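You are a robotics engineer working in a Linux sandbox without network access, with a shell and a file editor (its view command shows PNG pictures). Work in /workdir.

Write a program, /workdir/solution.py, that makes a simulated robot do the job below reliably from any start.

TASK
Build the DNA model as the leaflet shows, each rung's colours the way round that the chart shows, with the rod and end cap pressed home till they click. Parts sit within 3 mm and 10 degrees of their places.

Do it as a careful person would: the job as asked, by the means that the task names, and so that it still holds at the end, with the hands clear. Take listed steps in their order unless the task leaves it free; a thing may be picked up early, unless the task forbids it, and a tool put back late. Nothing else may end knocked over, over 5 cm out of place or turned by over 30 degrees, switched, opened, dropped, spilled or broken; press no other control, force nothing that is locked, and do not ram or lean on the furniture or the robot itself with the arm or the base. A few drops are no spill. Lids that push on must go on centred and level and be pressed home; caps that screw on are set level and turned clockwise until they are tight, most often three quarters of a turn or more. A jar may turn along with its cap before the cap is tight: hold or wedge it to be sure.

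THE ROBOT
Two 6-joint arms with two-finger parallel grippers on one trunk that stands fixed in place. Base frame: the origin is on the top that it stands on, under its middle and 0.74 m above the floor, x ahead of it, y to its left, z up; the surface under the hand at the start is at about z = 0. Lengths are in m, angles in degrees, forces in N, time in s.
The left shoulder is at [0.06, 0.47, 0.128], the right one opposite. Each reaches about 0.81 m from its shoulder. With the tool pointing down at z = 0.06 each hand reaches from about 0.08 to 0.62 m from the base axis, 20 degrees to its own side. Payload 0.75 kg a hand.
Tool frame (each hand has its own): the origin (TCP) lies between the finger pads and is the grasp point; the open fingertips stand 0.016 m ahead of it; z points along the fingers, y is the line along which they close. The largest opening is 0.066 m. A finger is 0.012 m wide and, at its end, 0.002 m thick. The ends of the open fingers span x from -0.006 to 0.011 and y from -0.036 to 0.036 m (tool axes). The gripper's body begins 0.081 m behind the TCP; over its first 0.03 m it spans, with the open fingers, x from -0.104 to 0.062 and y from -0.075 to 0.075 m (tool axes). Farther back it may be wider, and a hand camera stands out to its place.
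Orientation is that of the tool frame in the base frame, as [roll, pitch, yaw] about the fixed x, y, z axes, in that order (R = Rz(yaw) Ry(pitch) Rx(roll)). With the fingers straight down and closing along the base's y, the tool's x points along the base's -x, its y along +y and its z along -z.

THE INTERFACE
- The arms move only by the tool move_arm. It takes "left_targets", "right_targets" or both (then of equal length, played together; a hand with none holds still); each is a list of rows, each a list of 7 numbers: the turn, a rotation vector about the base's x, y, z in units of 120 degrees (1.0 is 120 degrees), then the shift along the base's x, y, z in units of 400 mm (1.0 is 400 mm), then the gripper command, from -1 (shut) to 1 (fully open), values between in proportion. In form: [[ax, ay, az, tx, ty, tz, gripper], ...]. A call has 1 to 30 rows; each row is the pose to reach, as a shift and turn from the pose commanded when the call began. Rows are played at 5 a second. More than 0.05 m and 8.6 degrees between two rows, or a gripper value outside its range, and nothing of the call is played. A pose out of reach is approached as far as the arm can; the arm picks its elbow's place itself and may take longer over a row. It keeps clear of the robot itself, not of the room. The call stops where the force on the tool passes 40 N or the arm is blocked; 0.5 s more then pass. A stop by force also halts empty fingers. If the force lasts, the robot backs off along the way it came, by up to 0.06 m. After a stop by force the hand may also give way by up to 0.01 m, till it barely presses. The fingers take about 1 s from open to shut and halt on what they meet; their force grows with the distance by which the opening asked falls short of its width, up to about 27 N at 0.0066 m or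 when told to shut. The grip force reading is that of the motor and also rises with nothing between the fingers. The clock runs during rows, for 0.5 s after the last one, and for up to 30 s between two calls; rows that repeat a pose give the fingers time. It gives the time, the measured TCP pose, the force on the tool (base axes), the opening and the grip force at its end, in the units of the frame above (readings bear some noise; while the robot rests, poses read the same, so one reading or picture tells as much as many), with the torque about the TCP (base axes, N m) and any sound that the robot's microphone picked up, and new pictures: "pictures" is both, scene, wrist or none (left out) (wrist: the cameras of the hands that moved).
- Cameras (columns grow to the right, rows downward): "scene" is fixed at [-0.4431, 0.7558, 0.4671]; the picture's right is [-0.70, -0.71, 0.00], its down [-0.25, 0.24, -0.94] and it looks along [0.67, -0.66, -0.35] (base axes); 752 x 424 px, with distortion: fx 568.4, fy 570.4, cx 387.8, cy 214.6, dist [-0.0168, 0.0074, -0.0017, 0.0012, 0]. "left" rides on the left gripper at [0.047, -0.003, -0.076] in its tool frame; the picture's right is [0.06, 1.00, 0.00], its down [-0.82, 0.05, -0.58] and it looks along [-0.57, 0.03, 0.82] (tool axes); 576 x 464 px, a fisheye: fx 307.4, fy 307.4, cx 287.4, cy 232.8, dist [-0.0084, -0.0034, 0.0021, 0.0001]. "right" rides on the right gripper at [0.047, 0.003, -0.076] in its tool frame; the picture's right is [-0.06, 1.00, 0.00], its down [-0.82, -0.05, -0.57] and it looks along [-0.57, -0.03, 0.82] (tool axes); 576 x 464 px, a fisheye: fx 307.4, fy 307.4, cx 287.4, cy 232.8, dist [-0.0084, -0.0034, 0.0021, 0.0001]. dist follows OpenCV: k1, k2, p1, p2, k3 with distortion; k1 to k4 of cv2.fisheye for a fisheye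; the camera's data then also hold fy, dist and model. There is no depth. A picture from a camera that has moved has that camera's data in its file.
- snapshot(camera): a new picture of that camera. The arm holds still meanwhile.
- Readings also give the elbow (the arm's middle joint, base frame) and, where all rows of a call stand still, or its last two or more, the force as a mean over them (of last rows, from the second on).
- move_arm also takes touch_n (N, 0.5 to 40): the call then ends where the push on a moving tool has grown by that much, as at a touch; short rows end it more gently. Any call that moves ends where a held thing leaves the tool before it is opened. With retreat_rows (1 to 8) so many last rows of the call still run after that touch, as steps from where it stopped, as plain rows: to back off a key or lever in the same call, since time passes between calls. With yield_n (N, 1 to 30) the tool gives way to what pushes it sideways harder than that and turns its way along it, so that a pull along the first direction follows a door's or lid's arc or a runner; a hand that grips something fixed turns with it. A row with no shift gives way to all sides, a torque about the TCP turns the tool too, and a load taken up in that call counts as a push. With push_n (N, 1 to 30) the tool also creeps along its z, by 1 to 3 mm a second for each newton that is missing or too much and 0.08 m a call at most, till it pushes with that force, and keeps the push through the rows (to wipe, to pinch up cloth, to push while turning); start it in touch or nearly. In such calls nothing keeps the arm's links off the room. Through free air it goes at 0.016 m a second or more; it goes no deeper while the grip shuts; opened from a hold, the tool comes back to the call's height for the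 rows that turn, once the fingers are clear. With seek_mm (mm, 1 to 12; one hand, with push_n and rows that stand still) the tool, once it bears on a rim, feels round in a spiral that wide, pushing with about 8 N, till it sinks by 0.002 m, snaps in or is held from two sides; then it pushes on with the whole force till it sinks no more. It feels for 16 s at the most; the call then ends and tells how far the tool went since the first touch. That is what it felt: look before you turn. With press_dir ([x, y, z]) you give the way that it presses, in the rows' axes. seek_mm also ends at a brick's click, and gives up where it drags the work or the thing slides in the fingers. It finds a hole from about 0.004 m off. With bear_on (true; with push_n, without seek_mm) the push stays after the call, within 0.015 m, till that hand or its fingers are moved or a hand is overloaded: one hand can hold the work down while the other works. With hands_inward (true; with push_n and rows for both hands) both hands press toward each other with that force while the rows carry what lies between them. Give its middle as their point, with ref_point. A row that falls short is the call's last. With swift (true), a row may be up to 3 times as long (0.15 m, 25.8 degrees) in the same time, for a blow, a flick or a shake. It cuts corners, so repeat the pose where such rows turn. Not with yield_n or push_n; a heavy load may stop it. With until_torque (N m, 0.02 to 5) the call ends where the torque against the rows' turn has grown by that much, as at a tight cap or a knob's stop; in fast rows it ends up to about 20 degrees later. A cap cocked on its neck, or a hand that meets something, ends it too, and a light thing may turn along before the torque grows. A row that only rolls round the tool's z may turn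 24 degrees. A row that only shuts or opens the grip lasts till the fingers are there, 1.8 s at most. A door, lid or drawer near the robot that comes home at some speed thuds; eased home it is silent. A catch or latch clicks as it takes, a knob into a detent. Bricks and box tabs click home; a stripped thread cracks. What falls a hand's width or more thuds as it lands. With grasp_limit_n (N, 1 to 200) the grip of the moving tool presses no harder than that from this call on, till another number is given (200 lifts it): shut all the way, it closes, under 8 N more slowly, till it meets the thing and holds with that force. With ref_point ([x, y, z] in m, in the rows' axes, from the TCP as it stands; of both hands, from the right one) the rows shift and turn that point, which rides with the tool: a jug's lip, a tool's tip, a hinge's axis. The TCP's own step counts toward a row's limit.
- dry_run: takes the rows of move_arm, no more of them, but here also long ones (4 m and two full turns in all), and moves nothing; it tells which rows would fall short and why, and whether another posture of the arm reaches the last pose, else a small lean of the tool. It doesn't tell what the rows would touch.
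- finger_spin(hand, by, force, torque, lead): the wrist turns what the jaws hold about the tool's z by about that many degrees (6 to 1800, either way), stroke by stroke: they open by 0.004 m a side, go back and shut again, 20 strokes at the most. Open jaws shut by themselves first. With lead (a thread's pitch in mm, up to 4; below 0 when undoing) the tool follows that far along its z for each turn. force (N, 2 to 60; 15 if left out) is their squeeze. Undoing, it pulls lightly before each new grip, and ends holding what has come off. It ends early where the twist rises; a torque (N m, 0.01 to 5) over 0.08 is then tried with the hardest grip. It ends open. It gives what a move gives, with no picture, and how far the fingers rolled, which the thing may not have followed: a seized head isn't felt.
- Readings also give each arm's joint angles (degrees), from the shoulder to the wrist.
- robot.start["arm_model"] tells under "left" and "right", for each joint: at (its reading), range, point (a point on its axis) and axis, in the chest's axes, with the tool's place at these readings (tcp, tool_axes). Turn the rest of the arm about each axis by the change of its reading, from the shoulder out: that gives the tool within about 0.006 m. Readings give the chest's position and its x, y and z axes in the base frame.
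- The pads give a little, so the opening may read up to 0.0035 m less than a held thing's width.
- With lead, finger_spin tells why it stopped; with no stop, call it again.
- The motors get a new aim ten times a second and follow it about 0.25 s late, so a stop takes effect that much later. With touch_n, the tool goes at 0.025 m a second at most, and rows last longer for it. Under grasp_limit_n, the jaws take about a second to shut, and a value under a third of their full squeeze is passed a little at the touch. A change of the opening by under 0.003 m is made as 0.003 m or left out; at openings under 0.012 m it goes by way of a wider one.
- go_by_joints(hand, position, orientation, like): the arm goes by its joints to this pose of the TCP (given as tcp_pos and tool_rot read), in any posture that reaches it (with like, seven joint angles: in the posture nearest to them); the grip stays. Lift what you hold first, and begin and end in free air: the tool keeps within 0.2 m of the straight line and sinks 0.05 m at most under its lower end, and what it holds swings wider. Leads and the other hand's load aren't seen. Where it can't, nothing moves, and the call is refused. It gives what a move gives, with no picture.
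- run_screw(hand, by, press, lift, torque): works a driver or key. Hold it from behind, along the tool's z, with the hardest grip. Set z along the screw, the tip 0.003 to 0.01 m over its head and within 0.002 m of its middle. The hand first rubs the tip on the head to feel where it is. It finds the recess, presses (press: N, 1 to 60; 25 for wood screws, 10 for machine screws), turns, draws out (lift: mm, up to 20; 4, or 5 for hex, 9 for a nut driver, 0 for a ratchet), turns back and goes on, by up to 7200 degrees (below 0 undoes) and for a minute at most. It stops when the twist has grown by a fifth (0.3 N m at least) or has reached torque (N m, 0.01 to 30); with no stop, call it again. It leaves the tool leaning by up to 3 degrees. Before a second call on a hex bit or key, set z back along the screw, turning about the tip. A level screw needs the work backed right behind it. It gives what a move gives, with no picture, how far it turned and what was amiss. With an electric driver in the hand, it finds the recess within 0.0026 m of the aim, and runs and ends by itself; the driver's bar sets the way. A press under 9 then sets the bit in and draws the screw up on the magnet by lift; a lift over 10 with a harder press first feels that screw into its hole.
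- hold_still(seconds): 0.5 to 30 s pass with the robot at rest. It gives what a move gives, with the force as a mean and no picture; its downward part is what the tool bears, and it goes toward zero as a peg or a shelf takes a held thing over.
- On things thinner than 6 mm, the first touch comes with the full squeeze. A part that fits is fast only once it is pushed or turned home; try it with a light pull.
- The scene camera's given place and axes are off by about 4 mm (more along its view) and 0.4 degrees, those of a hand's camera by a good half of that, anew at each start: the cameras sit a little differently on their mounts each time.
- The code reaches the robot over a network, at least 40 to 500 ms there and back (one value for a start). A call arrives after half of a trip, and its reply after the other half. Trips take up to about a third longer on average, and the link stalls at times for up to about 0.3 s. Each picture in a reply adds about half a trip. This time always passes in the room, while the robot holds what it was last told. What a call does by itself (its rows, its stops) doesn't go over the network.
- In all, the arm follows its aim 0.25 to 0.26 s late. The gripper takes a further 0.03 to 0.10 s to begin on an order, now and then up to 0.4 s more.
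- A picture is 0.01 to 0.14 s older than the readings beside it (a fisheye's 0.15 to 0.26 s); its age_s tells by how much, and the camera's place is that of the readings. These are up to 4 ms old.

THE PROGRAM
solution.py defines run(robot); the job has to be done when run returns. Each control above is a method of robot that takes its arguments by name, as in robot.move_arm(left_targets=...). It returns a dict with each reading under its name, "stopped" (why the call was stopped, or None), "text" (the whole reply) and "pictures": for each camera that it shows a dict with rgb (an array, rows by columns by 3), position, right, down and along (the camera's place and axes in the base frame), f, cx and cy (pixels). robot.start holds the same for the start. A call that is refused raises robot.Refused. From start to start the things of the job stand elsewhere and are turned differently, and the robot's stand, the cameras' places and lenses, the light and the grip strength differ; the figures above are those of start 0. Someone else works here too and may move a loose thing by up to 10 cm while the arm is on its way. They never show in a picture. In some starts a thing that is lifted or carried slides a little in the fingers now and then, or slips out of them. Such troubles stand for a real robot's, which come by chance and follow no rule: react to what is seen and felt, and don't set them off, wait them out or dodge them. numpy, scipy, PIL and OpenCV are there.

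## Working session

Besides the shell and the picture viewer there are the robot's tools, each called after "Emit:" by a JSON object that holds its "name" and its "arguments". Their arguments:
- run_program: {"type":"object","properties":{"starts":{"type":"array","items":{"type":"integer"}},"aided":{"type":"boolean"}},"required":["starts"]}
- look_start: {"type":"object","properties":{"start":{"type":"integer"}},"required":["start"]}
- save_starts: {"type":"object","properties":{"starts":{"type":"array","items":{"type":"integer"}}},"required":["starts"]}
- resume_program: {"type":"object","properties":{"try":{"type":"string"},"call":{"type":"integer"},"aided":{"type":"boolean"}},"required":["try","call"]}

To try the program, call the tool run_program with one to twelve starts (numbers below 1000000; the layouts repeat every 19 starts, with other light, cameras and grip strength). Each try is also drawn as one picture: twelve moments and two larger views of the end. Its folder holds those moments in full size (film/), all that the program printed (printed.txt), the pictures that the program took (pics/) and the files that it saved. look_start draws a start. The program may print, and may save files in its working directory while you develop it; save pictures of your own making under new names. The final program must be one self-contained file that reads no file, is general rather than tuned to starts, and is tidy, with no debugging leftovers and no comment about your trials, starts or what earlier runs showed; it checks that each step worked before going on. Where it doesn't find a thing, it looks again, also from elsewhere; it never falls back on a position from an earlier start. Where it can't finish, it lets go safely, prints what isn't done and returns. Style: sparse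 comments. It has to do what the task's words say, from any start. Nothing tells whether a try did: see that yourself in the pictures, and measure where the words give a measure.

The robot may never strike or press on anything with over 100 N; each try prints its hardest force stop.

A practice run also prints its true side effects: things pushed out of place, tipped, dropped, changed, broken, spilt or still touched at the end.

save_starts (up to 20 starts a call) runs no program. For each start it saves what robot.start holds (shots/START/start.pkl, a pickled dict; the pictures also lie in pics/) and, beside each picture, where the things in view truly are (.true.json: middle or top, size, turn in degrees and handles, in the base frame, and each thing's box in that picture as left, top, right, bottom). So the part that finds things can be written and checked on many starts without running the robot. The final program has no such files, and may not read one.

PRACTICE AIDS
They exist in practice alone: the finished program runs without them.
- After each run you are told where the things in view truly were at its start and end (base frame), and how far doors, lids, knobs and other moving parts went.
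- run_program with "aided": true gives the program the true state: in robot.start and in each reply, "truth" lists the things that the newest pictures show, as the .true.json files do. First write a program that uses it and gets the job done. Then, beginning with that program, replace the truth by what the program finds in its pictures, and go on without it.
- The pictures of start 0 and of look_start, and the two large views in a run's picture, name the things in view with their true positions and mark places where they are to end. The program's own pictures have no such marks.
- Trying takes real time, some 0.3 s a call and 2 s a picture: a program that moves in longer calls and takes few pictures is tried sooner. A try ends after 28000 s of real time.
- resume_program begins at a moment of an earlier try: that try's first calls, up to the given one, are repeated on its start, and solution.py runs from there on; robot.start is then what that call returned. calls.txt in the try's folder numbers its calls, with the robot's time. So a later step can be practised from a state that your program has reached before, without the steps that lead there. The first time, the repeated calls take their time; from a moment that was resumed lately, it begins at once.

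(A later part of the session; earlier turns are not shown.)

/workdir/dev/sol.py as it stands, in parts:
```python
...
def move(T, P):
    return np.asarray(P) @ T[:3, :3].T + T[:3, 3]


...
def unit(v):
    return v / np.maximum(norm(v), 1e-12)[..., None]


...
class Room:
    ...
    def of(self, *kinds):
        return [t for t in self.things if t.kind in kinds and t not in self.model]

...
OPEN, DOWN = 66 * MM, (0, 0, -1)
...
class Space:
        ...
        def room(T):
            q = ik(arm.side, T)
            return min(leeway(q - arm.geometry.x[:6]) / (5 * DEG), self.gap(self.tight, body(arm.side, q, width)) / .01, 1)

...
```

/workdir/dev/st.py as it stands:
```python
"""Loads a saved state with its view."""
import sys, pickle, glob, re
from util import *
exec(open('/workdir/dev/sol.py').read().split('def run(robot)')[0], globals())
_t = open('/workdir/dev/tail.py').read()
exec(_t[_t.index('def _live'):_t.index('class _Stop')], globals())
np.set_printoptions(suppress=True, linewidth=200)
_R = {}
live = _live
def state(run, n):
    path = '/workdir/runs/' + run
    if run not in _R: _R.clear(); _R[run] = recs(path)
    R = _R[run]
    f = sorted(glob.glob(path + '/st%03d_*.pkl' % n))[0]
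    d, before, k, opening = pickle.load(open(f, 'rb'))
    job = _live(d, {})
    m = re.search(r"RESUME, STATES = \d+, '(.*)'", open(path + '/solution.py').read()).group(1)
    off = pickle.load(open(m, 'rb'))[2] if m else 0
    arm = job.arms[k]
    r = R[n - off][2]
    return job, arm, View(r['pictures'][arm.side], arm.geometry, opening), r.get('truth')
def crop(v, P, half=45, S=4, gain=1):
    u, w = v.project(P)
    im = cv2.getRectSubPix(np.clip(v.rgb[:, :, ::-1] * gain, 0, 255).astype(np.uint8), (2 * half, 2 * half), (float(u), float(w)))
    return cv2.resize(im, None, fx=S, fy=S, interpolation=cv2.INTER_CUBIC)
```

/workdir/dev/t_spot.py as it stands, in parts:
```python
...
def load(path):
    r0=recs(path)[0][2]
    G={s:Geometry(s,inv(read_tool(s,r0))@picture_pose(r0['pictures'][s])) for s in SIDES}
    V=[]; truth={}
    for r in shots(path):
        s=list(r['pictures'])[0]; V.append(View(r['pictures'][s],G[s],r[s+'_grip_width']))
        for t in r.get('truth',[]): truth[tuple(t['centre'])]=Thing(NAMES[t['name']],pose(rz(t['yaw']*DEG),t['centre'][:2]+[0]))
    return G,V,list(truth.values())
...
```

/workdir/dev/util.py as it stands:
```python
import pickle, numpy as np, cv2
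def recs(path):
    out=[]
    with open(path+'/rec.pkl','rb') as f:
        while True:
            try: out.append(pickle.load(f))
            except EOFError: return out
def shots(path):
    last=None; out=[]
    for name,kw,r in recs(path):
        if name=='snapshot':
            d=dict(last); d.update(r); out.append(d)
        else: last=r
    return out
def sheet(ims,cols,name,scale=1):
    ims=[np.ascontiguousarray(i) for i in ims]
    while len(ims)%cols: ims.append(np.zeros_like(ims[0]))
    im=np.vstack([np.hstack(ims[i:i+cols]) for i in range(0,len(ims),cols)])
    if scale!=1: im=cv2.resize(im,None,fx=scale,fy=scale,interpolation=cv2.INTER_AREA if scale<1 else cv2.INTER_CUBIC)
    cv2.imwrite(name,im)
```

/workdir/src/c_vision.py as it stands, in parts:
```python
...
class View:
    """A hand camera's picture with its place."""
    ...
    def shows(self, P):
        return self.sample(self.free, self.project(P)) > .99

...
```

Emit:
{"name": "run_program", "arguments": {"starts": [8,6,7], "aided": true}}

```text
start 8: the program ran to its end; ended at 439 s after 260 calls; force stops 0; side effects: none; picture: runs/015_start8/film.png
truly, at the start (base frame, m): model foot middle [0.333, -0.13, 0.017], turned -92.0 degrees; black spacer middle [0.338, 0.345, 0.01], turned 111.0 degrees; red and green rung middle [0.109, -0.185, 0.012], turned 97.0 degrees; red and green rung middle [0.428, 0.333, 0.012], turned -75.0 degrees; yellow and blue rung middle [0.22, 0.196, 0.012], turned 0.0 degrees; yellow and blue rung middle [0.406, 0.058, 0.012], turned -150.0 degrees; yellow and blue rung middle [0.404, -0.499, 0.012], turned 127.0 degrees; red and green rung middle [0.269, 0.098, 0.012], turned -9.0 degrees; yellow and blue rung middle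 [0.474, -0.135, 0.012], turned -107.0 degrees; red and green rung middle [0.117, 0.285, 0.012], turned 17.0 degrees; red and green rung middle [0.358, 0.205, 0.012], turned 20.0 degrees; yellow and blue rung middle [0.178, -0.051, 0.012], turned -90.0 degrees; yellow and blue rung middle [0.454, -0.254, 0.012], turned -2.0 degrees; red and green rung middle [0.245, -0.343, 0.012], turned -108.0 degrees; name plate middle [0.389, -0.387, 0.043], turned 1.0 degrees; centre rod middle [0.462, -0.385, 0.13], turned -89.0 degrees
truly, at the end (base frame, m): model foot middle [0.333, -0.13, 0.017], turned -92.0 degrees; black spacer middle [0.333, -0.131, 0.04], turned 52.0 degrees; red and green rung middle [0.333, -0.131, 0.057], turned -92.0 degrees; red and green rung middle [0.428, 0.333, 0.012], turned -75.0 degrees; yellow and blue rung middle [0.22, 0.196, 0.012], turned 0.0 degrees; yellow and blue rung middle [0.406, 0.058, 0.012], turned -150.0 degrees; yellow and blue rung middle [0.404, -0.499, 0.012], turned 127.0 degrees; red and green rung middle [0.332, -0.131, 0.073], turned 124.0 degrees; yellow and blue rung middle [0.332, -0.131, 0.089], turned -19.0 degrees; red and green rung middle [0.117, 0.285, 0.012], turned 17.0 degrees; red and green rung middle [0.358, 0.205, 0.012], turned 20.0 degrees; yellow and blue rung middle [0.178, -0.051, 0.012], turned -90.0 degrees; yellow and blue rung middle [0.454, -0.254, 0.012], turned -2.0 degrees; red and green rung middle [0.245, -0.343, 0.012], turned -108.0 degrees; name plate middle [0.287, -0.129, 0.028], turned -92.0 degrees; centre rod middle [0.333, -0.13, 0.134], turned -45.0 degrees
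0.1  -0.08  0.03  0.2 ]
   glide right 4 [ 1.6  0.3 -0.6] 0.3 [-2.8 -7.4  0.9] [ 0.11  0.94 -0.01 -0.13 -0.1   0.2 ]
   glide right 60 [-0.3 -1.8 -5.1] 0.98 [ 3.8 10.2 -0.4] [ 0.26 -0.74 -0.32  0.13  0.1   0.01]
  plan yellow ends 15 merit 20
  move yellow right (-4, 48, 0, True) [0.306 0.096 0.   ] [ 0.328 -0.137  0.078] True
   239 fit yellow share 0.70 114 [ 0.8 -0.1  0.3  0.  -0.  -0.4]
   glide right 44 [-3.3  3.3  3.6] 0.58 [-1.1 -6.4  1.5] [-0.11  0.85 -0.33 -0.13 -0.07 -0.2 ]
   glide right 5 [ 0.2 -0.7 -0.5] 0.24 [-1.3 -7.6  0.6] [-0.17  0.91 -0.33 -0.05 -0.05 -0.2 ]
   glide right 5 [-0.3  0.4 -0.5] 0.28 [-1.5 -5.   1.4] [-0.26  0.91 -0.33  0.13  0.05 -0.2 ]
   glide right 4 [ 0.1 -0.7  0.3] 0.12 [-2.7 -7.   1.2] [-0.27  0.84 -0.22  0.13  0.   -0.14]
   opening 0.027 [-0.4 -0.2  0.5 -0.  -0.3 -0.3]
   glide right 40 [ 0.5 -1.1 -2.5] 0.52 [-1.1  0.2 -3.2] [-0.2  -0.91  0.09 -0.13 -0.1  -0.01]
   glide right 23 [-0.1  1.   0.6] 0.43 [0.8 4.6 1.5] [ 0.27 -0.23  0.19  0.09 -0.04  0.01]
   248 fit foot share 0.82 37 [-0.3 -1.9 -0.2  0.   0.  -0.2]
   248 fit rod share 0.77 20 [-0.  -0.  -0.   0.1  0.1 -0. ]
   248 fit yellow share 0.88 120 [ 1.3 -0.   0.9  0.2  0.1  0.2]
   glide right 41 [2.1 1.  1.9] 0.27 [-2.7 -4.2 -3.2] [-0.27  0.68 -0.33 -0.13 -0.1  -0.2 ]
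   glide right 9 [ 0.2 -1.8 -1.3] 0.2 [ 0.4 -0.6  0.6] [-0.27  0.44  0.33  0.13 -0.1   0.2 ]
   glide right 7 [ 0.2 -0.4 -0.2] 0.21 [2.  5.1 0.6] [-0.24 -0.68  0.33  0.06 -0.1   0.2 ]
   glide right 4 [-0.2 -0.6 -1.4] 0.11 [1.5 4.9 1.9] [-0.22 -0.68  0.33 -0.13 -0.1   0.2 ]
   glide right 14 [-2.1 -0.5 -0.3] 0.47 [2.1 4.9 1. ] [-0.09 -0.89  0.52  0.47  0.04 -0.02]
   ENTER yellow [2.1 0.5 0.3]
   glide right 53 [-2.1 -0.4  2. ] 0.61 [1.7 0.8 2.5] [ 0.27  0.51  0.33  0.13 -0.06 -0.05]
   glide right 52 [-2.  -0.5 -0.5] 0.42 [1.7 0.2 3.1] [ 0.27  0.65  0.33 -0.04 -0.04  0.2 ]
   glide right 54 [-1.8 -0.  -1.8] 0.64 [4.1 2.9 3.4] [ 0.27  0.71  0.32  0.11 -0.09  0.05]
   glide right 11 [-1.7 -0.2 -0.9] 0.47 [4.8 2.8 3.1] [ 0.34  0.59  0.53  0.54 -0.26 -0.06]
   glide right 60 [4.3 1.5 4.5] 0.47 [ 0.4 -0.4 -2.6] [ 0.12 -0.69 -0.33 -0.06  0.1  -0.2 ]
   260 fit foot share 0.72 239 [ 0.2  1.9 -1.1  0.   0.1 -0. ]
   260 fit yellow share 0.87 99 [-0.6  0.1  0.9  0.3 -0.4  1.1]
   CHECK yellow [-0.6  0.1  0.9  0.3 -0.4  1.1] False
TRUE foot [0.333, -0.13] -92 | nam:z11,a0,t0,d46 bla:z30,a144,t0,d1 red:z46,a0,t0,d1 red:z62,a216,t0,d1 yel:z78,a73,t0,d1 cen:z12,a47,t0,d0
STEP 6 yellow after call 260 t 439

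start 6: the program ran to its end; ended at 185 s after 95 calls; force stops 0; side effects: dna plate is still touched; picture: runs/015_start6/film.png
truly, at the start (base frame, m): model foot middle [0.244, -0.025, 0.017], turned -81.0 degrees; black spacer middle [0.406, 0.411, 0.01], turned -71.0 degrees; red and green rung middle [0.269, -0.253, 0.012], turned -178.0 degrees; red and green rung middle [0.222, 0.24, 0.012], turned 30.0 degrees; yellow and blue rung middle [0.138, 0.347, 0.012], turned 170.0 degrees; yellow and blue rung middle [0.42, -0.033, 0.012], turned -144.0 degrees; yellow and blue rung middle [0.265, -0.546, 0.012], turned 178.0 degrees; red and green rung middle [0.219, 0.138, 0.012], turned 7.0 degrees; yellow and blue rung middle [0.402, -0.146, 0.012], turned 158.0 degrees; red and green rung middle [0.422, 0.091, 0.012], turned 169.0 degrees; red and green rung middle [0.381, 0.254, 0.012], turned -114.0 degrees; yellow and blue rung middle [0.237, -0.163, 0.012], turned 167.0 degrees; yellow and blue rung middle [0.435, -0.276, 0.012], turned -32.0 degrees; red and green rung middle [0.171, -0.352, 0.012], turned 132.0 degrees; name plate middle [0.355, -0.381, 0.043], turned 1.0 degrees; centre rod middle [0.428, -0.38, 0.13], turned -89.0 degrees
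truly, at the end (base frame, m): model foot middle [0.244, -0.025, 0.017], turned -81.0 degrees; black spacer middle [0.406, 0.411, 0.01], turned -71.0 degrees; red and green rung middle [0.269, -0.253, 0.012], turned -178.0 degrees; red and green rung middle [0.222, 0.24, 0.012], turned 30.0 degrees; yellow and blue rung middle [0.138, 0.347, 0.012], turned 170.0 degrees; yellow and blue rung middle [0.42, -0.033, 0.012], turned -144.0 degrees; yellow and blue rung middle [0.265, -0.546, 0.012], turned 178.0 degrees; red and green rung middle [0.219, 0.138, 0.012], turned 7.0 degrees; yellow and blue rung middle [0.402, -0.146, 0.012], turned 158.0 degrees; red and green rung middle [0.422, 0.091, 0.012], turned 169.0 degrees; red and green rung middle [0.381, 0.254, 0.012], turned -114.0 degrees; yellow and blue rung middle [0.237, -0.163, 0.012], turned 167.0 degrees; yellow and blue rung middle [0.435, -0.276, 0.012], turned -32.0 degrees; red and green rung middle [0.171, -0.352, 0.012], turned 132.0 degrees; name plate middle [0.18, -0.074, 0.063], turned 103.0 degrees; centre rod middle [0.427, -0.381, 0.13], turned -89.0 degrees

   73 fit foot share 0.67 118 [ 0.2 -0.5 -1.1 -0.   0.  -0.2]
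   73 fit plate share 0.54 19 [ 0.  -0.1  0.   0.2 -0.   0.2]
   glide right 40 [0.7 3.  2.7] 0.43 [-2.  -4.8  0.3] [-0.27  0.69 -0.33  0.13  0.1   0.12]
   glide right 9 [-0.1 -1.9 -0.8] 0.39 [0.  1.  1.3] [-0.27  0.67  0.33  0.04 -0.01 -0.18]
   glide right 6 [-0.3 -0.6  0.3] 0.11 [-0.1  0.8  2.6] [-0.27  0.66  0.33  0.01 -0.04 -0.2 ]
   glide right 3 [0.1 0.8 0.3] 0.16 [0.7 0.9 2.4] [-0.27  0.7   0.22  0.13 -0.   -0.2 ]
   glide right 15 [ -1.   -2.6 -12. ] 1.18 [-3. -7. 17.] [-0.1   1.91  0.89 -0.29 -0.87 -0.41]
   stir 1.5 [ 1.   2.6 12. ]
   stir 2.5 [1.5 2.8 6.6]
   stir 3.5 [1.6 0.5 4.6]
   ENTER plate [ 2.2 -0.9  4.7]
   glide right 31 [ 0.2  1.6 -0.2] 0.49 [-0.2 -0.8 -2.7] [-0.08 -0.67 -0.32 -0.1  -0.1   0.2 ]
   84 fit foot share 0.66 127 [ 0.2  0.3 -1.3  0.   0.   0.2]
   84 fit plate share 0.76 25 [-1.7  0.5  2.9 -0.5  3.5 -0.9]
   glide right 44 [-0.2  0.1  1.2] 0.52 [-1.9 -4.4 -1. ] [ 0.26  0.56 -0.19 -0.04 -0.09  0.13]
   glide right 10 [ 0.2 -1.8 -2. ] 0.18 [0.1 0.2 1.4] [ 0.12  0.71  0.33  0.13 -0.1  -0.2 ]
   glide right 7 [ 0.3  0.2 -0.1] 0.23 [-0.2  1.6  2. ] [-0.24  0.71  0.23  0.05  0.01 -0.14]
   glide right 4 [-0.1  0.4  0.1] 0.1 [-1.  -1.3  6.2] [-0.17  0.71  0.18 -0.13 -0.1   0.01]
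   glide right 15 [ -2.1  -3.6 -14.9] 1.37 [-2.6 -7.7 23.7] [ 0.01  2.13  1.2  -0.02 -1.04 -0.3 ]
   stir 1.5 [ 2.1  3.6 14.9]
   stir 2.5 [ 2.7  6.6 15. ]
   stir 3.5 [ 2.9  6.7 15. ]
   ENTER plate [ 2.4  6.3 14.9]
   glide right 31 [0.2 0.7 2.7] 0.51 [-0.4  0.4 -3.4] [-0.22 -0.7  -0.33 -0.13  0.1   0.2 ]
   95 fit foot share 0.52 78 [ 0.1 -0.3 -1.1 -0.   0.  -0.2]
   95 fit plate share 0.48 12 [-0.1  0.2  0.1  0.4  0.4 -0.2]
Traceback (most recent call last):
  File "solution.py", line 1508, in run
    job.build()
    ~~~~~~~~~^^
  File "solution.py", line 1427, in build
    self.mount(kind, seat)
    ~~~~~~~~~~^^^^^^^^^^^^
  File "solution.py", line 1418, in mount
    return self.insert(arm, pose(rz(yaw(inv(self.foot.T) @ place)), seat[:3, 3]))
           ~~~~~~~~~~~^^^^^^^^^^^^^^^^^^^^^^^^^^^^^^^^^^^^^^^^^^^^^^^^^^^^^^^^^^^
  File "solution.py", line 1398, in insert
    self.enter(arm, seat)
    ~~~~~~~~~~^^^^^^^^^^^
  File "solution.py", line 1363, in enter
    self.take_aim(arm, seat, top + HOVER)
    ~~~~~~~~~~~~~^^^^^^^^^^^^^^^^^^^^^^^^
  File "solution.py", line 1355, in take_aim
    raise Trouble('it has slipped in the fingers')
<run_path>.Trouble: it has slipped in the fingers

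start 7: the program ran to its end; ended at 118 s after 62 calls; force stops 0; side effects: dna plate is still touched; picture: runs/015_start7/film.png
truly, at the start (base frame, m): model foot middle [0.249, -0.059, 0.017], turned -87.0 degrees; black spacer middle [0.169, 0.081, 0.01], turned 42.0 degrees; red and green rung middle [0.213, -0.412, 0.012], turned 80.0 degrees; red and green rung middle [0.421, 0.259, 0.012], turned -4.0 degrees; yellow and blue rung middle [0.153, 0.17, 0.012], turned 6.0 degrees; yellow and blue rung middle [0.457, 0.088, 0.012], turned 135.0 degrees; yellow and blue rung middle [0.348, -0.357, 0.012], turned 0.0 degrees; red and green rung middle [0.312, 0.079, 0.012], turned 7.0 degrees; yellow and blue rung middle [0.423, -0.196, 0.012], turned -177.0 degrees; red and green rung middle [0.305, 0.466, 0.012], turned 9.0 degrees; red and green rung middle [0.185, 0.287, 0.012], turned -175.0 degrees; yellow and blue rung middle [0.288, -0.232, 0.012], turned -122.0 degrees; yellow and blue rung middle [0.429, -0.059, 0.012], turned 48.0 degrees; red and green rung middle [0.441, -0.288, 0.012], turned -1.0 degrees; name plate middle [0.369, -0.441, 0.043], turned 0.0 degrees; centre rod middle [0.442, -0.44, 0.13], turned -90.0 degrees
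truly, at the end (base frame, m): model foot middle [0.249, -0.059, 0.017], turned -87.0 degrees; black spacer middle [0.169, 0.081, 0.01], turned 42.0 degrees; red and green rung middle [0.213, -0.412, 0.012], turned 80.0 degrees; red and green rung middle [0.421, 0.259, 0.012], turned -4.0 degrees; yellow and blue rung middle [0.153, 0.17, 0.012], turned 6.0 degrees; yellow and blue rung middle [0.457, 0.088, 0.012], turned 135.0 degrees; yellow and blue rung middle [0.348, -0.357, 0.012], turned 0.0 degrees; red and green rung middle [0.312, 0.079, 0.012], turned 7.0 degrees; yellow and blue rung middle [0.423, -0.196, 0.012], turned -177.0 degrees; red and green rung middle [0.305, 0.466, 0.012], turned 9.0 degrees; red and green rung middle [0.185, 0.287, 0.012], turned -175.0 degrees; yellow and blue rung middle [0.288, -0.232, 0.012], turned -122.0 degrees; yellow and blue rung middle [0.429, -0.059, 0.012], turned 48.0 degrees; red and green rung middle [0.441, -0.288, 0.012], turned -1.0 degrees; name plate middle [0.178, -0.102, 0.066], turned 93.0 degrees; centre rod middle [0.442, -0.44, 0.13], turned -90.0 degrees
   glide left 108 [0.  0.9 1.7] 0.1 [ 2.4 -3.3  2.5] [ 0.12 -0.62  0.23 -0.06  0.1   0.1 ]
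   glide right 100 [ 0.7 -0.3  1.6] 0.17 [2.1 3.8 3.2] [-0.04 -0.51  0.13 -0.13  0.1   0.02]
locate foot 1.04
  ways [(0.6477732793522267, 480), (0.8211920529801324, 620)]
locate holder 0.96
  ways [(0.7948243992606284, 430), (0.7128712871287128, 360)]
calibration 110 0.24748480327388814
TRUE foot [0.249, -0.059] -87 | 
STEP 0 plate after call 50 t 93
  plan plate ends 15 merit 7
  move plate right (0, 108, 16, True) [ 0.371 -0.438  0.026] [ 0.206 -0.062  0.01 ] True
   glide right 19 [0.9 0.8 0.3] 0.28 [ 0.7 -0.6  2.5] [ 0.27  0.4   0.2  -0.06 -0.01  0.1 ]
   53 fit holder share 0.75 126 [ 0.8 -1.8  0.4 -0.  -0.1 -0.4]
   glide right 44 [ 0.1 -1.5 -0. ] 0.5 [-0.4  0.2  1.4] [-0.27  0.34  0.33  0.12 -0.1  -0.2 ]
   glide right 7 [0.3 0.5 0.7] 0.29 [0.5 1.5 2.4] [-0.24  0.45  0.19  0.13  0.1  -0.2 ]
   glide right 5 [0.9 0.4 1.6] 0.22 [-2.9  0.7  1.2] [-0.11  0.4  -0.33 -0.06 -0.04 -0.07]
   glide right 3 [-0.3  0.2  1.4] 0.12 [-3.1 -0.4  0.7] [ 0.27  0.34 -0.33 -0.13 -0.02  0.2 ]
   opening 0.0019 [ 0.2  0.6  1.3 -0.2  0.2  0. ]
   glide right 35 [ 0.6 -1.  -0.3] 0.34 [ 0.7  0.6 -2.6] [ 0.21 -0.41 -0.33 -0.04  0.04 -0.02]
   glide right 80 [ 0.4 -0.8 -0.2] 0.31 [-0.4  0.8 -2.9] [ 0.21 -0.42 -0.31  0.01  0.05 -0.2 ]
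   62 fit foot share 0.65 129 [-0.3  1.6 -1.1  0.   0.   0.3]
   62 fit plate share 0.44 11 [-0.2  0.3  0.2  0.5  0.8 -1. ]
Traceback (most recent call last):
  File "solution.py", line 1508, in run
    job.build()
    ~~~~~~~~~^^
  File "solution.py", line 1427, in build
    self.mount(kind, seat)
    ~~~~~~~~~~^^^^^^^^^^^^
  File "solution.py", line 1418, in mount
    return self.insert(arm, pose(rz(yaw(inv(self.foot.T) @ place)), seat[:3, 3]))
           ~~~~~~~~~~~^^^^^^^^^^^^^^^^^^^^^^^^^^^^^^^^^^^^^^^^^^^^^^^^^^^^^^^^^^^
  File "solution.py", line 1398, in insert
    self.enter(arm, seat)
    ~~~~~~~~~~^^^^^^^^^^^
  File "solution.py", line 1363, in enter
    self.take_aim(arm, seat, top + HOVER)
    ~~~~~~~~~~~~~^^^^^^^^^^^^^^^^^^^^^^^^
  File "solution.py", line 1355, in take_aim
    raise Trouble('it has slipped in the fingers')
<run_path>.Trouble: it has slipped in the fingers
```

```bash
cd /workdir/runs; cat > ../dev/ov.py <<'E'
import sys,cv2,numpy as np
# usage: ov.py cols scale y0 y1 x0 x1 run:n ...
cols,sc,y0,y1,x0,x1=int(sys.argv[1]),float(sys.argv[2]),*map(int,sys.argv[3:7])
ims=[]
for a in sys.argv[7:]:
    r,ns=a.split(':')
    for n in ns.split(','):
        im=cv2.imread('/workdir/runs/%s/ov%03d_v.jpg'%(r,int(n)))[y0:y1,x0:x1].copy()
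        cv2.putText(im,r[-8:]+' '+n,(5,25),0,.8,(0,255,255),2); ims.append(im)
while len(ims)%cols: ims.append(ims[0]*0)
cv2.imwrite('/tmp/a.jpg',cv2.resize(np.vstack([np.hstack(ims[i:i+cols]) for i in range(0,len(ims),cols)]),None,fx=sc,fy=sc,interpolation=cv2.INTER_AREA))
E
grep -v glide 015_start6/printed.txt | sed -n 8,22p; python ../dev/ov.py 2 1 0 600 200 1000 015_start6:62,84 015_start7:62 015_start8:61 || ls 015_start6/ov* 015_start8/ov*
```

```text
STEP 0 plate after call 50 t 91
  plan plate ends 15 merit 6
  move plate right (0, 108, 16, True) [ 0.358 -0.378  0.026] [ 0.2   -0.033  0.01 ] True
   53 fit holder share 0.76 183 [-0.1 -2.   0.  -0.2  0.  -0.4]
   opening 0.0019 [ 0.4 -0.3  0.9 -0.1  0.   0.2]
   62 fit foot share 0.67 145 [ 0.4  1.1 -1.5  0.   0.1  0.4]
   62 fit plate share 0.74 26 [-2.   2.   1.2  0.8  2.3 -3.2]
   stir 1.5 [ 2.2  4.3 13.5]
   stir 2.5 [ 2.7  6.4 13.5]
   stir 3.5 [ 3.   6.2 13.5]
   ENTER plate [ 2.7  5.6 13.5]
   73 fit foot share 0.67 118 [ 0.2 -0.5 -1.1 -0.   0.  -0.2]
   73 fit plate share 0.54 19 [ 0.  -0.1  0.   0.2 -0.   0.2]
   stir 1.5 [ 1.   2.6 12. ]
   stir 2.5 [1.5 2.8 6.6]
015_start6/ov053_v.jpg
015_start6/ov062_v.jpg
015_start6/ov073_v.jpg
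015_start6/ov084_v.jpg
015_start6/ov095_v.jpg
015_start8/ov052_v.jpg
015_start8/ov064_v.jpg
015_start8/ov076_v.jpg
015_start8/ov078_v.jpg
015_start8/ov087_v.jpg
015_start8/ov103_v.jpg
015_start8/ov107_v.jpg
015_start8/ov109_v.jpg
015_start8/ov126_v.jpg
015_start8/ov134_v.jpg
015_start8/ov142_v.jpg
015_start8/ov155_v.jpg
015_start8/ov158_v.jpg
015_start8/ov167_v.jpg
015_start8/ov179_v.jpg
015_start8/ov183_v.jpg
015_start8/ov193_v.jpg
015_start8/ov201_v.jpg
015_start8/ov209_v.jpg
015_start8/ov221_v.jpg
015_start8/ov224_v.jpg
015_start8/ov239_v.jpg
015_start8/ov248_v.jpg
015_start8/ov260_v.jpg[ WARN:0@0.028] global loadsave.cpp:275 findDecoder imread_('/workdir/runs/015_start8/ov061_v.jpg'): can't open/read file: check file path/integrity
Traceback (most recent call last):
  File "/workdir/runs/../dev/ov.py", line 8, in <module>
    im=cv2.imread('/workdir/runs/%s/ov%03d_v.jpg'%(r,int(n)))[y0:y1,x0:x1].copy()
       ~~~~~~~~~~~~~~~~~~~~~~~~~~~~~~~~~~~~~~~~~~~~~~~~~~~~~~^^^^^^^^^^^^^
TypeError: 'NoneType' object is not subscriptable
```

```bash
cd /workdir/runs; grep -v glide 015_start8/printed.txt | cut -c1-150 | sed -n 8,200p
```

```text
  plan plate ends 15 merit 0
  move plate right (0, 60, 0, True) [ 0.381 -0.393  0.026] [ 0.282 -0.134  0.01 ] True
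   52 fit holder share 0.98 209 [-0.8 -1.7 -0.5  0.1  0.   0.1]
   opening 0.002 [2.4 0.3 0.2 0.2 0.5 0.1]
   64 fit foot share 0.81 211 [-0.2  0.6 -2.3  0.  -0.  -0. ]
   64 fit plate share 0.95 19 [ 0.6 -0.3 -0.1  0.3  0.2  0.3]
   stir 1.5 [ 0.3 -0.2  4.1]
   stir 2.5 [ 0.5 -0.3  4.2]
   stir 3.5 [ 0.4 -0.4  4.2]
   ENTER plate [ 0.6 -0.1  4.1]
   76 fit foot share 0.79 157 [-0.6 -1.3 -1.6 -0.1  0.   0.1]
   76 fit plate share 0.99 76 [ 0.8  0.9  1.2  0.5  0.2 -0.1]
   CHECK plate [ 0.8  0.9  1.2  0.5  0.2 -0.1] False
TRUE foot [0.333, -0.13] -92 | nam:z11,a0,t0,d46
STEP 1 rod after call 76 t 143
  plan rod ends 15 merit 21
  move rod right (0, 44, 0, True) [ 0.453 -0.394  0.007] [ 0.328 -0.136  0.01 ] True
   78 fit holder share 0.56 109 [-0.4 -0.1 -0.3 -0.   0.   0.1]
   opening 0.009 [ 2.3 -1.7  0.9  0.4  0.3  0.6]
   87 fit foot share 0.87 66 [ 0.8  0.2 -1.4 -0.   0.  -0. ]
   87 fit rod share 0.65 17 [ 0.6  0.1 -0.2  0.3  0.3 -0. ]
   ENTER rod [ 0.1 -0.8  0.7]
   press 3 [-0.1  0.1 -0.1] [-0.1 -0.1  0.2] [0.3 2.6 4.7] lead [-0.01  0.92  0.43  0.69 -0.17 -0.1 ] tq [-0.   1.2  0.9  0.3 -0.2  0. ] False
   press 6 [-0.2 -0.2 -0.2] [ 0.1  0.  -0. ] [0.2 1.2 7.5] lead [-0.02  1.24  0.59  1.05 -0.42 -0.24] tq [-0.   2.5  1.8  0.5 -0.4  0. ] False
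   press 9 [-0.5 -0.2 -0.5] [-0.1  0.4 -0. ] [ 1.1  0.  11.4] lead [ 0.06  1.63  0.91  0.54 -0.5   0.56] tq [-0.   3.7  2.7  0.8 -0.6  0. ] False
   press 12 [-0.1  0.1 -1. ] [ 0.3  0.2 -0.2] [ 0.5  1.5 13.1] lead [ 0.09  1.92  1.13  0.83 -0.64  0.24] tq [-0.   4.9  3.5  1.1 -0.8  0. ] False
   press 15 [-0.8  0.2 -3.8] [0.  0.3 0.1] [ 1.2  3.  14.1] lead [ 0.09  1.96  1.22  1.32 -0.55 -0.05] tq [-0.   6.1  4.4  1.3 -1.   0. ] False
   REPLY 99 {'heard': 'snap'}
   press 18 [-0.7  0.2 -8. ] [-0.1  0.4  0.4] [ 0.3  2.5 17. ] lead [ 0.19  2.22  1.35  1.51 -0.39  0.3 ] tq [-0.   7.4  5.3  1.6 -1.2  0. ] True
   103 fit foot share 0.93 138 [ 0.2  0.6 -2.1 -0.1  0.  -0.1]
   103 fit rod share 0.56 23 [-0.   0.  -0.   0.  -0.5 -0. ]
   CHECK rod [-0.   0.  -0.   0.  -0.5 -0. ] True
TRUE foot [0.333, -0.13] -92 | nam:z11,a0,t0,d46 cen:z12,a47,t0,d0
STEP 2 spacer after call 103 t 178
  plan spacer ends 15 merit 14
  move spacer left (96, 70, 0, True) [0.34  0.338 0.   ] [0.18  0.128 0.   ] False
   107 fit spacer share 0.75 42 [ 0.2  1.   0.   0.  -0.   0. ]
   teeth -70 0.55 0.19
  plan spacer ends 15 merit 15
  move spacer left (72, 90, 0, True) [0.34  0.339 0.   ] [0.18  0.128 0.   ] False
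   109 fit spacer share 0.83 65 [ 0.2  0.1  0.  -0.   0.   0. ]
   teeth 0 0.43 0.15
   opening 0.0255 [-0.3  1.1  1.3 -0.3 -0.   0.1]
  plan spacer ends 15 merit 20
  move spacer right (84, 48, 0, True) [0.18  0.128 0.   ] [ 0.329 -0.137  0.028] True
   126 fit spacer share 0.91 70 [ 0.6 -0.7  0.1 -0.  -0.   0. ]
   teeth 6 0.83 0.04
   opening 0.027 [-0.9  0.9  0.7 -0.  -0.2 -0. ]
   134 fit foot share 0.91 62 [ 0.3  0.6 -0.  -0.   0.  -0.1]
   134 fit rod share 0.63 17 [ 0.   0.  -0.1 -0.2  0.2  0. ]
   134 fit spacer share 0.67 37 [-0.1 -0.1  0.7  0.7  0.1 -0. ]
   ENTER spacer [0.1 0.1 6.9]
   142 fit foot share 0.96 64 [ 0.9 -0.5  0.  -0.   0.   0. ]
   142 fit rod share 0.70 21 [-0.  -0.   0.1  0.4 -0.3 -0. ]
   142 fit spacer share 0.71 39 [-0.   0.  -0.1 -0.  -0.  -0. ]
   ENTER spacer [ 0.3 -0.4  1.7]
   155 fit foot share 0.82 239 [-1.3 -0.5 -0.5  0.  -0.   0.4]
   155 fit spacer share 0.79 44 [-0.1 -0.6  0.6  0.4 -0.1 -0. ]
   teeth 0 0.78 0.03
   CHECK spacer [-0.1 -0.6  0.6  0.4 -0.1 -0. ] False
TRUE foot [0.333, -0.13] -92 | nam:z11,a0,t0,d46 bla:z30,a144,t0,d1 cen:z12,a47,t0,d0
STEP 3 red after call 155 t 264
  plan red ends 15 merit 16
  move red right (176, 48, 0, True) [ 0.103 -0.188  0.   ] [ 0.328 -0.137  0.045] True
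   158 fit red share 0.66 107 [ 0.7  0.2 -0.4  0.  -0.   0.2]
   opening 0.027 [-0.2 -0.   2.  -0.2  0.1  0. ]
   167 fit foot share 0.97 32 [ 0.8  0.9 -0.  -0.  -0.  -0. ]
   167 fit rod share 0.73 16 [ 0.  -0.  -0.   0.   0.3  0. ]
   167 fit red share 0.90 117 [-0.7  0.1 -0.3  0.2  0.1 -0.1]
   ENTER red [-0.3  1.9  0.5]
   179 fit foot share 0.92 216 [-0.2 -1.  -0.8 -0.1  0.  -0.1]
   179 fit red share 0.85 112 [-0.2  0.1  0.3  0.9  0.8  0.2]
   CHECK red [-0.2  0.1  0.3  0.9  0.8  0.2] False
TRUE foot [0.333, -0.13] -92 | nam:z11,a0,t0,d46 bla:z30,a144,t0,d1 red:z46,a0,t0,d1 cen:z12,a47,t0,d0
STEP 4 red after call 179 t 310
  plan red ends 15 merit 9
  move red right (11, 48, 0, True) [0.268 0.093 0.   ] [ 0.328 -0.137  0.061] True
   183 fit red share 0.76 116 [-0.3 -0.  -0.3 -0.   0.   0.4]
   opening 0.0267 [ 0.7 -1.   1.3  0.3  0.2 -0.3]
   193 fit foot share 1.00 16 [-0.   0.9 -0.  -0.   0.   0.6]
   193 fit rod share 0.72 18 [-0.  -0.   0.1  0.7 -0.2 -0. ]
   193 fit red share 0.90 150 [ 1.9  0.2  1.1 -0.3 -0.2 -0.1]
   ENTER red [-0.5  0.7  8.5]
   201 fit foot share 1.00 18 [ 0.  -0.3 -0.  -0.  -0.  -0.6]
   201 fit rod share 0.67 18 [-0.  -0.   0.1  0.7 -0.2 -0. ]
   201 fit red share 0.88 98 [-0.7 -0.   0.5 -1.2  5.3 -0.7]
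   ENTER red [-1.8 -0.3  9.6]
   209 fit foot share 1.00 23 [-0.  -0.5 -0.  -0.   0.   0.4]
   209 fit rod share 0.60 12 [ 0.   0.  -0.  -0.4  0.  -0. ]
   209 fit red share 0.87 93 [ 0.  -0.1  0.  -0.1 -0.1 -0. ]
   ENTER red [-1.3  1.2  2.2]
   221 fit foot share 0.77 270 [-0.5  0.1 -0.3  0.   0.  -0. ]
   221 fit red share 0.85 77 [ 0.1  0.5  0.2 -0.2 -0.9 -0.1]
   CHECK red [ 0.1  0.5  0.2 -0.2 -0.9 -0.1] False
TRUE foot [0.333, -0.13] -92 | nam:z11,a0,t0,d46 bla:z30,a144,t0,d1 red:z46,a0,t0,d1 red:z62,a216,t0,d1 cen:z12,a47,t0,d0
STEP 5 yellow after call 221 t 380
  plan yellow ends 15 merit 8
  move yellow right (11, 75, 0, True) [ 0.47  -0.143  0.   ] [0.308 0.096 0.   ] False
   224 fit yellow share 0.57 90 [-1.3  0.9  0.2 -0.   0.   0.3]
   opening 0.0264 [-1.2  0.1 -0.2  0.3 -0.2  0.1]
  plan yellow ends 15 merit 20
  move yellow right (-4, 48, 0, True) [0.306 0.096 0.   ] [ 0.328 -0.137  0.078] True
   239 fit yellow share 0.70 114 [ 0.8 -0.1  0.3  0.  -0.  -0.4]
   opening 0.027 [-0.4 -0.2  0.5 -0.  -0.3 -0.3]
   248 fit foot share 0.82 37 [-0.3 -1.9 -0.2  0.   0.  -0.2]
   248 fit rod share 0.77 20 [-0.  -0.  -0.   0.1  0.1 -0. ]
   248 fit yellow share 0.88 120 [ 1.3 -0.   0.9  0.2  0.1  0.2]
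   ENTER yellow [2.1 0.5 0.3]
   260 fit foot share 0.72 239 [ 0.2  1.9 -1.1  0.   0.1 -0. ]
   260 fit yellow share 0.87 99 [-0.6  0.1  0.9  0.3 -0.4  1.1]
   CHECK yellow [-0.6  0.1  0.9  0.3 -0.4  1.1] False
TRUE foot [0.333, -0.13] -92 | nam:z11,a0,t0,d46 bla:z30,a144,t0,d1 red:z46,a0,t0,d1 red:z62,a216,t0,d1 yel:z78,a73,t0,d1 cen:z12,a47,t0,d0
STEP 6 yellow after call 260 t 439
```

```bash
cd /workdir/runs; python ../dev/ov.py 3 .8 0 800 200 1000 015_start6:62,84 015_start7:62 015_start8:134,193,221
```

```text
(no output)
```

View /tmp/a.jpg

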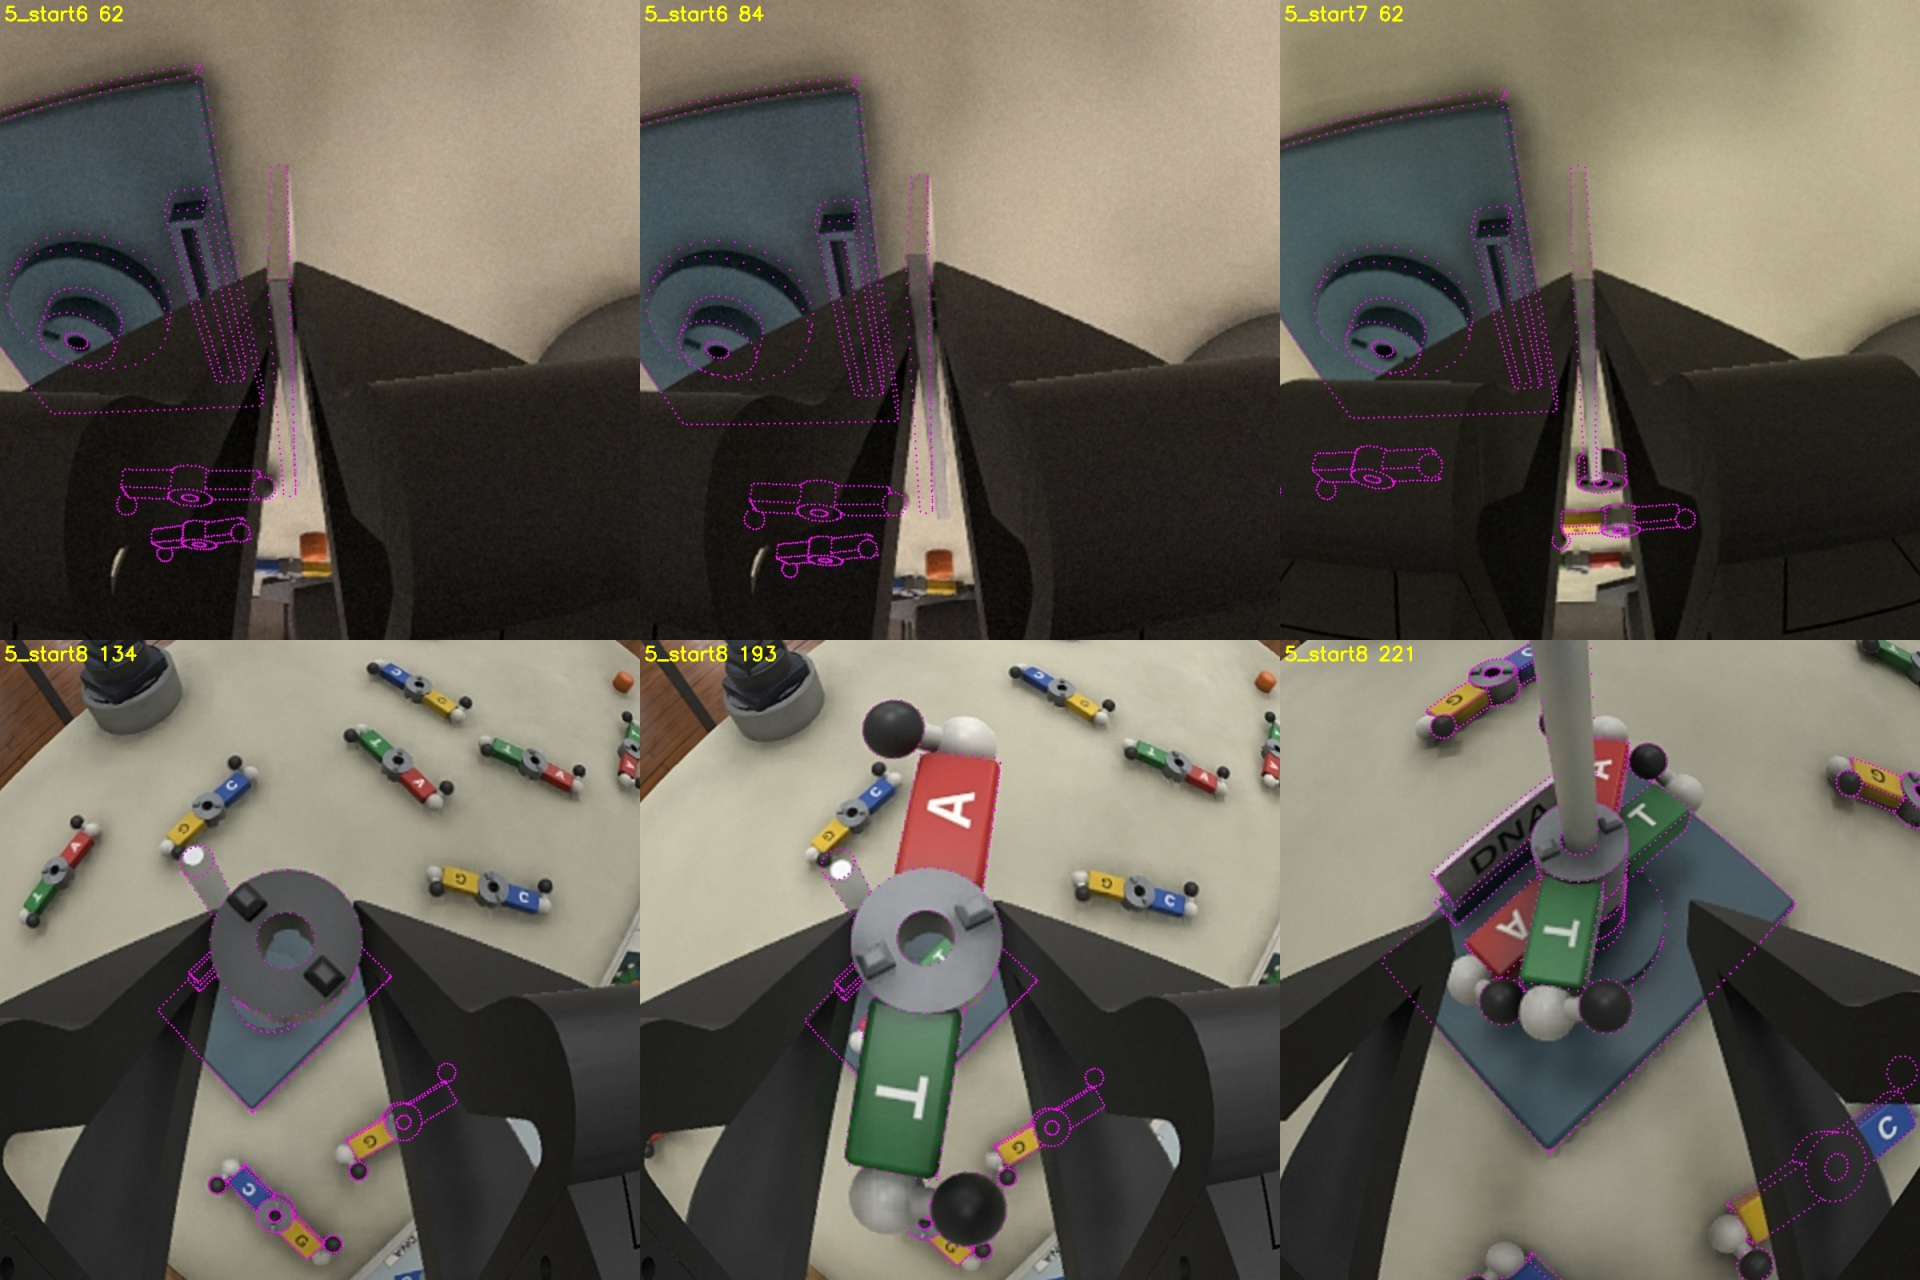

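```bash
cd /workdir/dev; ls /tmp/room_*.pkl | tr '\n' ' '; cat t_plan.py | head -20; python -c "
from st import *
ims=[]
for run in ('013_start1','013_start13','013_start5','008_start2','015_start6','015_start7','015_start8'):
  R=recs(f'../runs/{run}'); d,_,_=pickle.load(open(f'../runs/{run}/ck00.pkl','rb')); job=live(d,{})
  rod=job.room.of('rod')[0]; c=[]; top=move(rod.T,(0,0,.243))
  for n,kw,r in R[:51]:
    if n=='snapshot' and kw['camera']=='right':
        v=View(r['pictures']['right'],job.arms[1].geometry,OPEN)
        if v.shows(top[None])[0]: c.append((-unit(v.eye-top)[2], crop(v,top,22,5)))
  c.sort(key=lambda a:a[0]); print(run,[round(float(np.degrees(np.arcsin(-a[0])))) for a in c]); c+=[(0,np.zeros((220,220,3),np.uint8))]*3; ims.append(np.vstack([a[1] for a in c[:3]]))
sheet(ims,len(ims),'/tmp/b.jpg')
" 2>&1 | tail
```

```text
/tmp/room_006_start0.pkl /tmp/room_006_start15.pkl /tmp/room_006_start3.pkl /tmp/room_006_start4.pkl /tmp/room_007_start1.pkl /tmp/room_007_start13.pkl /tmp/room_007_start15.pkl /tmp/room_007_start18.pkl /tmp/room_007_start2.pkl /tmp/room_007_start5.pkl /tmp/room_007_start8.pkl /tmp/room_007_start9.pkl from util import *; from sol import *
import sys,time
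np.set_printoptions(precision=3,suppress=True,linewidth=200)
class Fake(Arm):
    def __init__(s,g): s.geometry,s.side,s.held,s.opening=g,g.side,None,OPEN; s.put(hand(0,np.pi/2,(.3,.42*SIDES[s.side],.32),False))
    def put(s,T): s.reading=s.geometry.read(ik(s.side,T))
def go(R,a,T):
    t=time.time()
    w=Space(R,[a.held]).route(a,T); a.put(T)
    return '%d/%.1fs'%(len(w),time.time()-t)
def sim(G,R):
    arms=[Fake(g) for g in G.values()]; foot=R.model[0]; n=0
    print('foot',foot.p,round(yaw(foot.T)/DEG))
    jobs=[('plate',ON_FOOT['plate'],.05),('rod',ON_FOOT['rod'],.045),('spacer',ON_FOOT['spacer'],.245)]+[(k,turn(a*DEG)@shift(z=FIRST_RUNG+i*RISE),.275-FIRST_RUNG-i*RISE) for i,(k,a) in enumerate(CHART)]+[('cap',ON_FOOT['cap'],.037)]
    for kind,P,rise in jobs:
        for k in range(3):
            t=time.time()
            try: part,arm,grip,A,B,last=plan(R,arms,kind,foot.T@P,rise)
            except Trouble as e: print('!!!!',kind,e); break
            t=time.time()-t
013_start1 [56, 31]
013_start13 [51, 30]
013_start5 [62, 36, 36]
008_start2 [62, 33]
015_start6 [60, 32]
015_start7 [58, 31]
015_start8 [53, 29]
```

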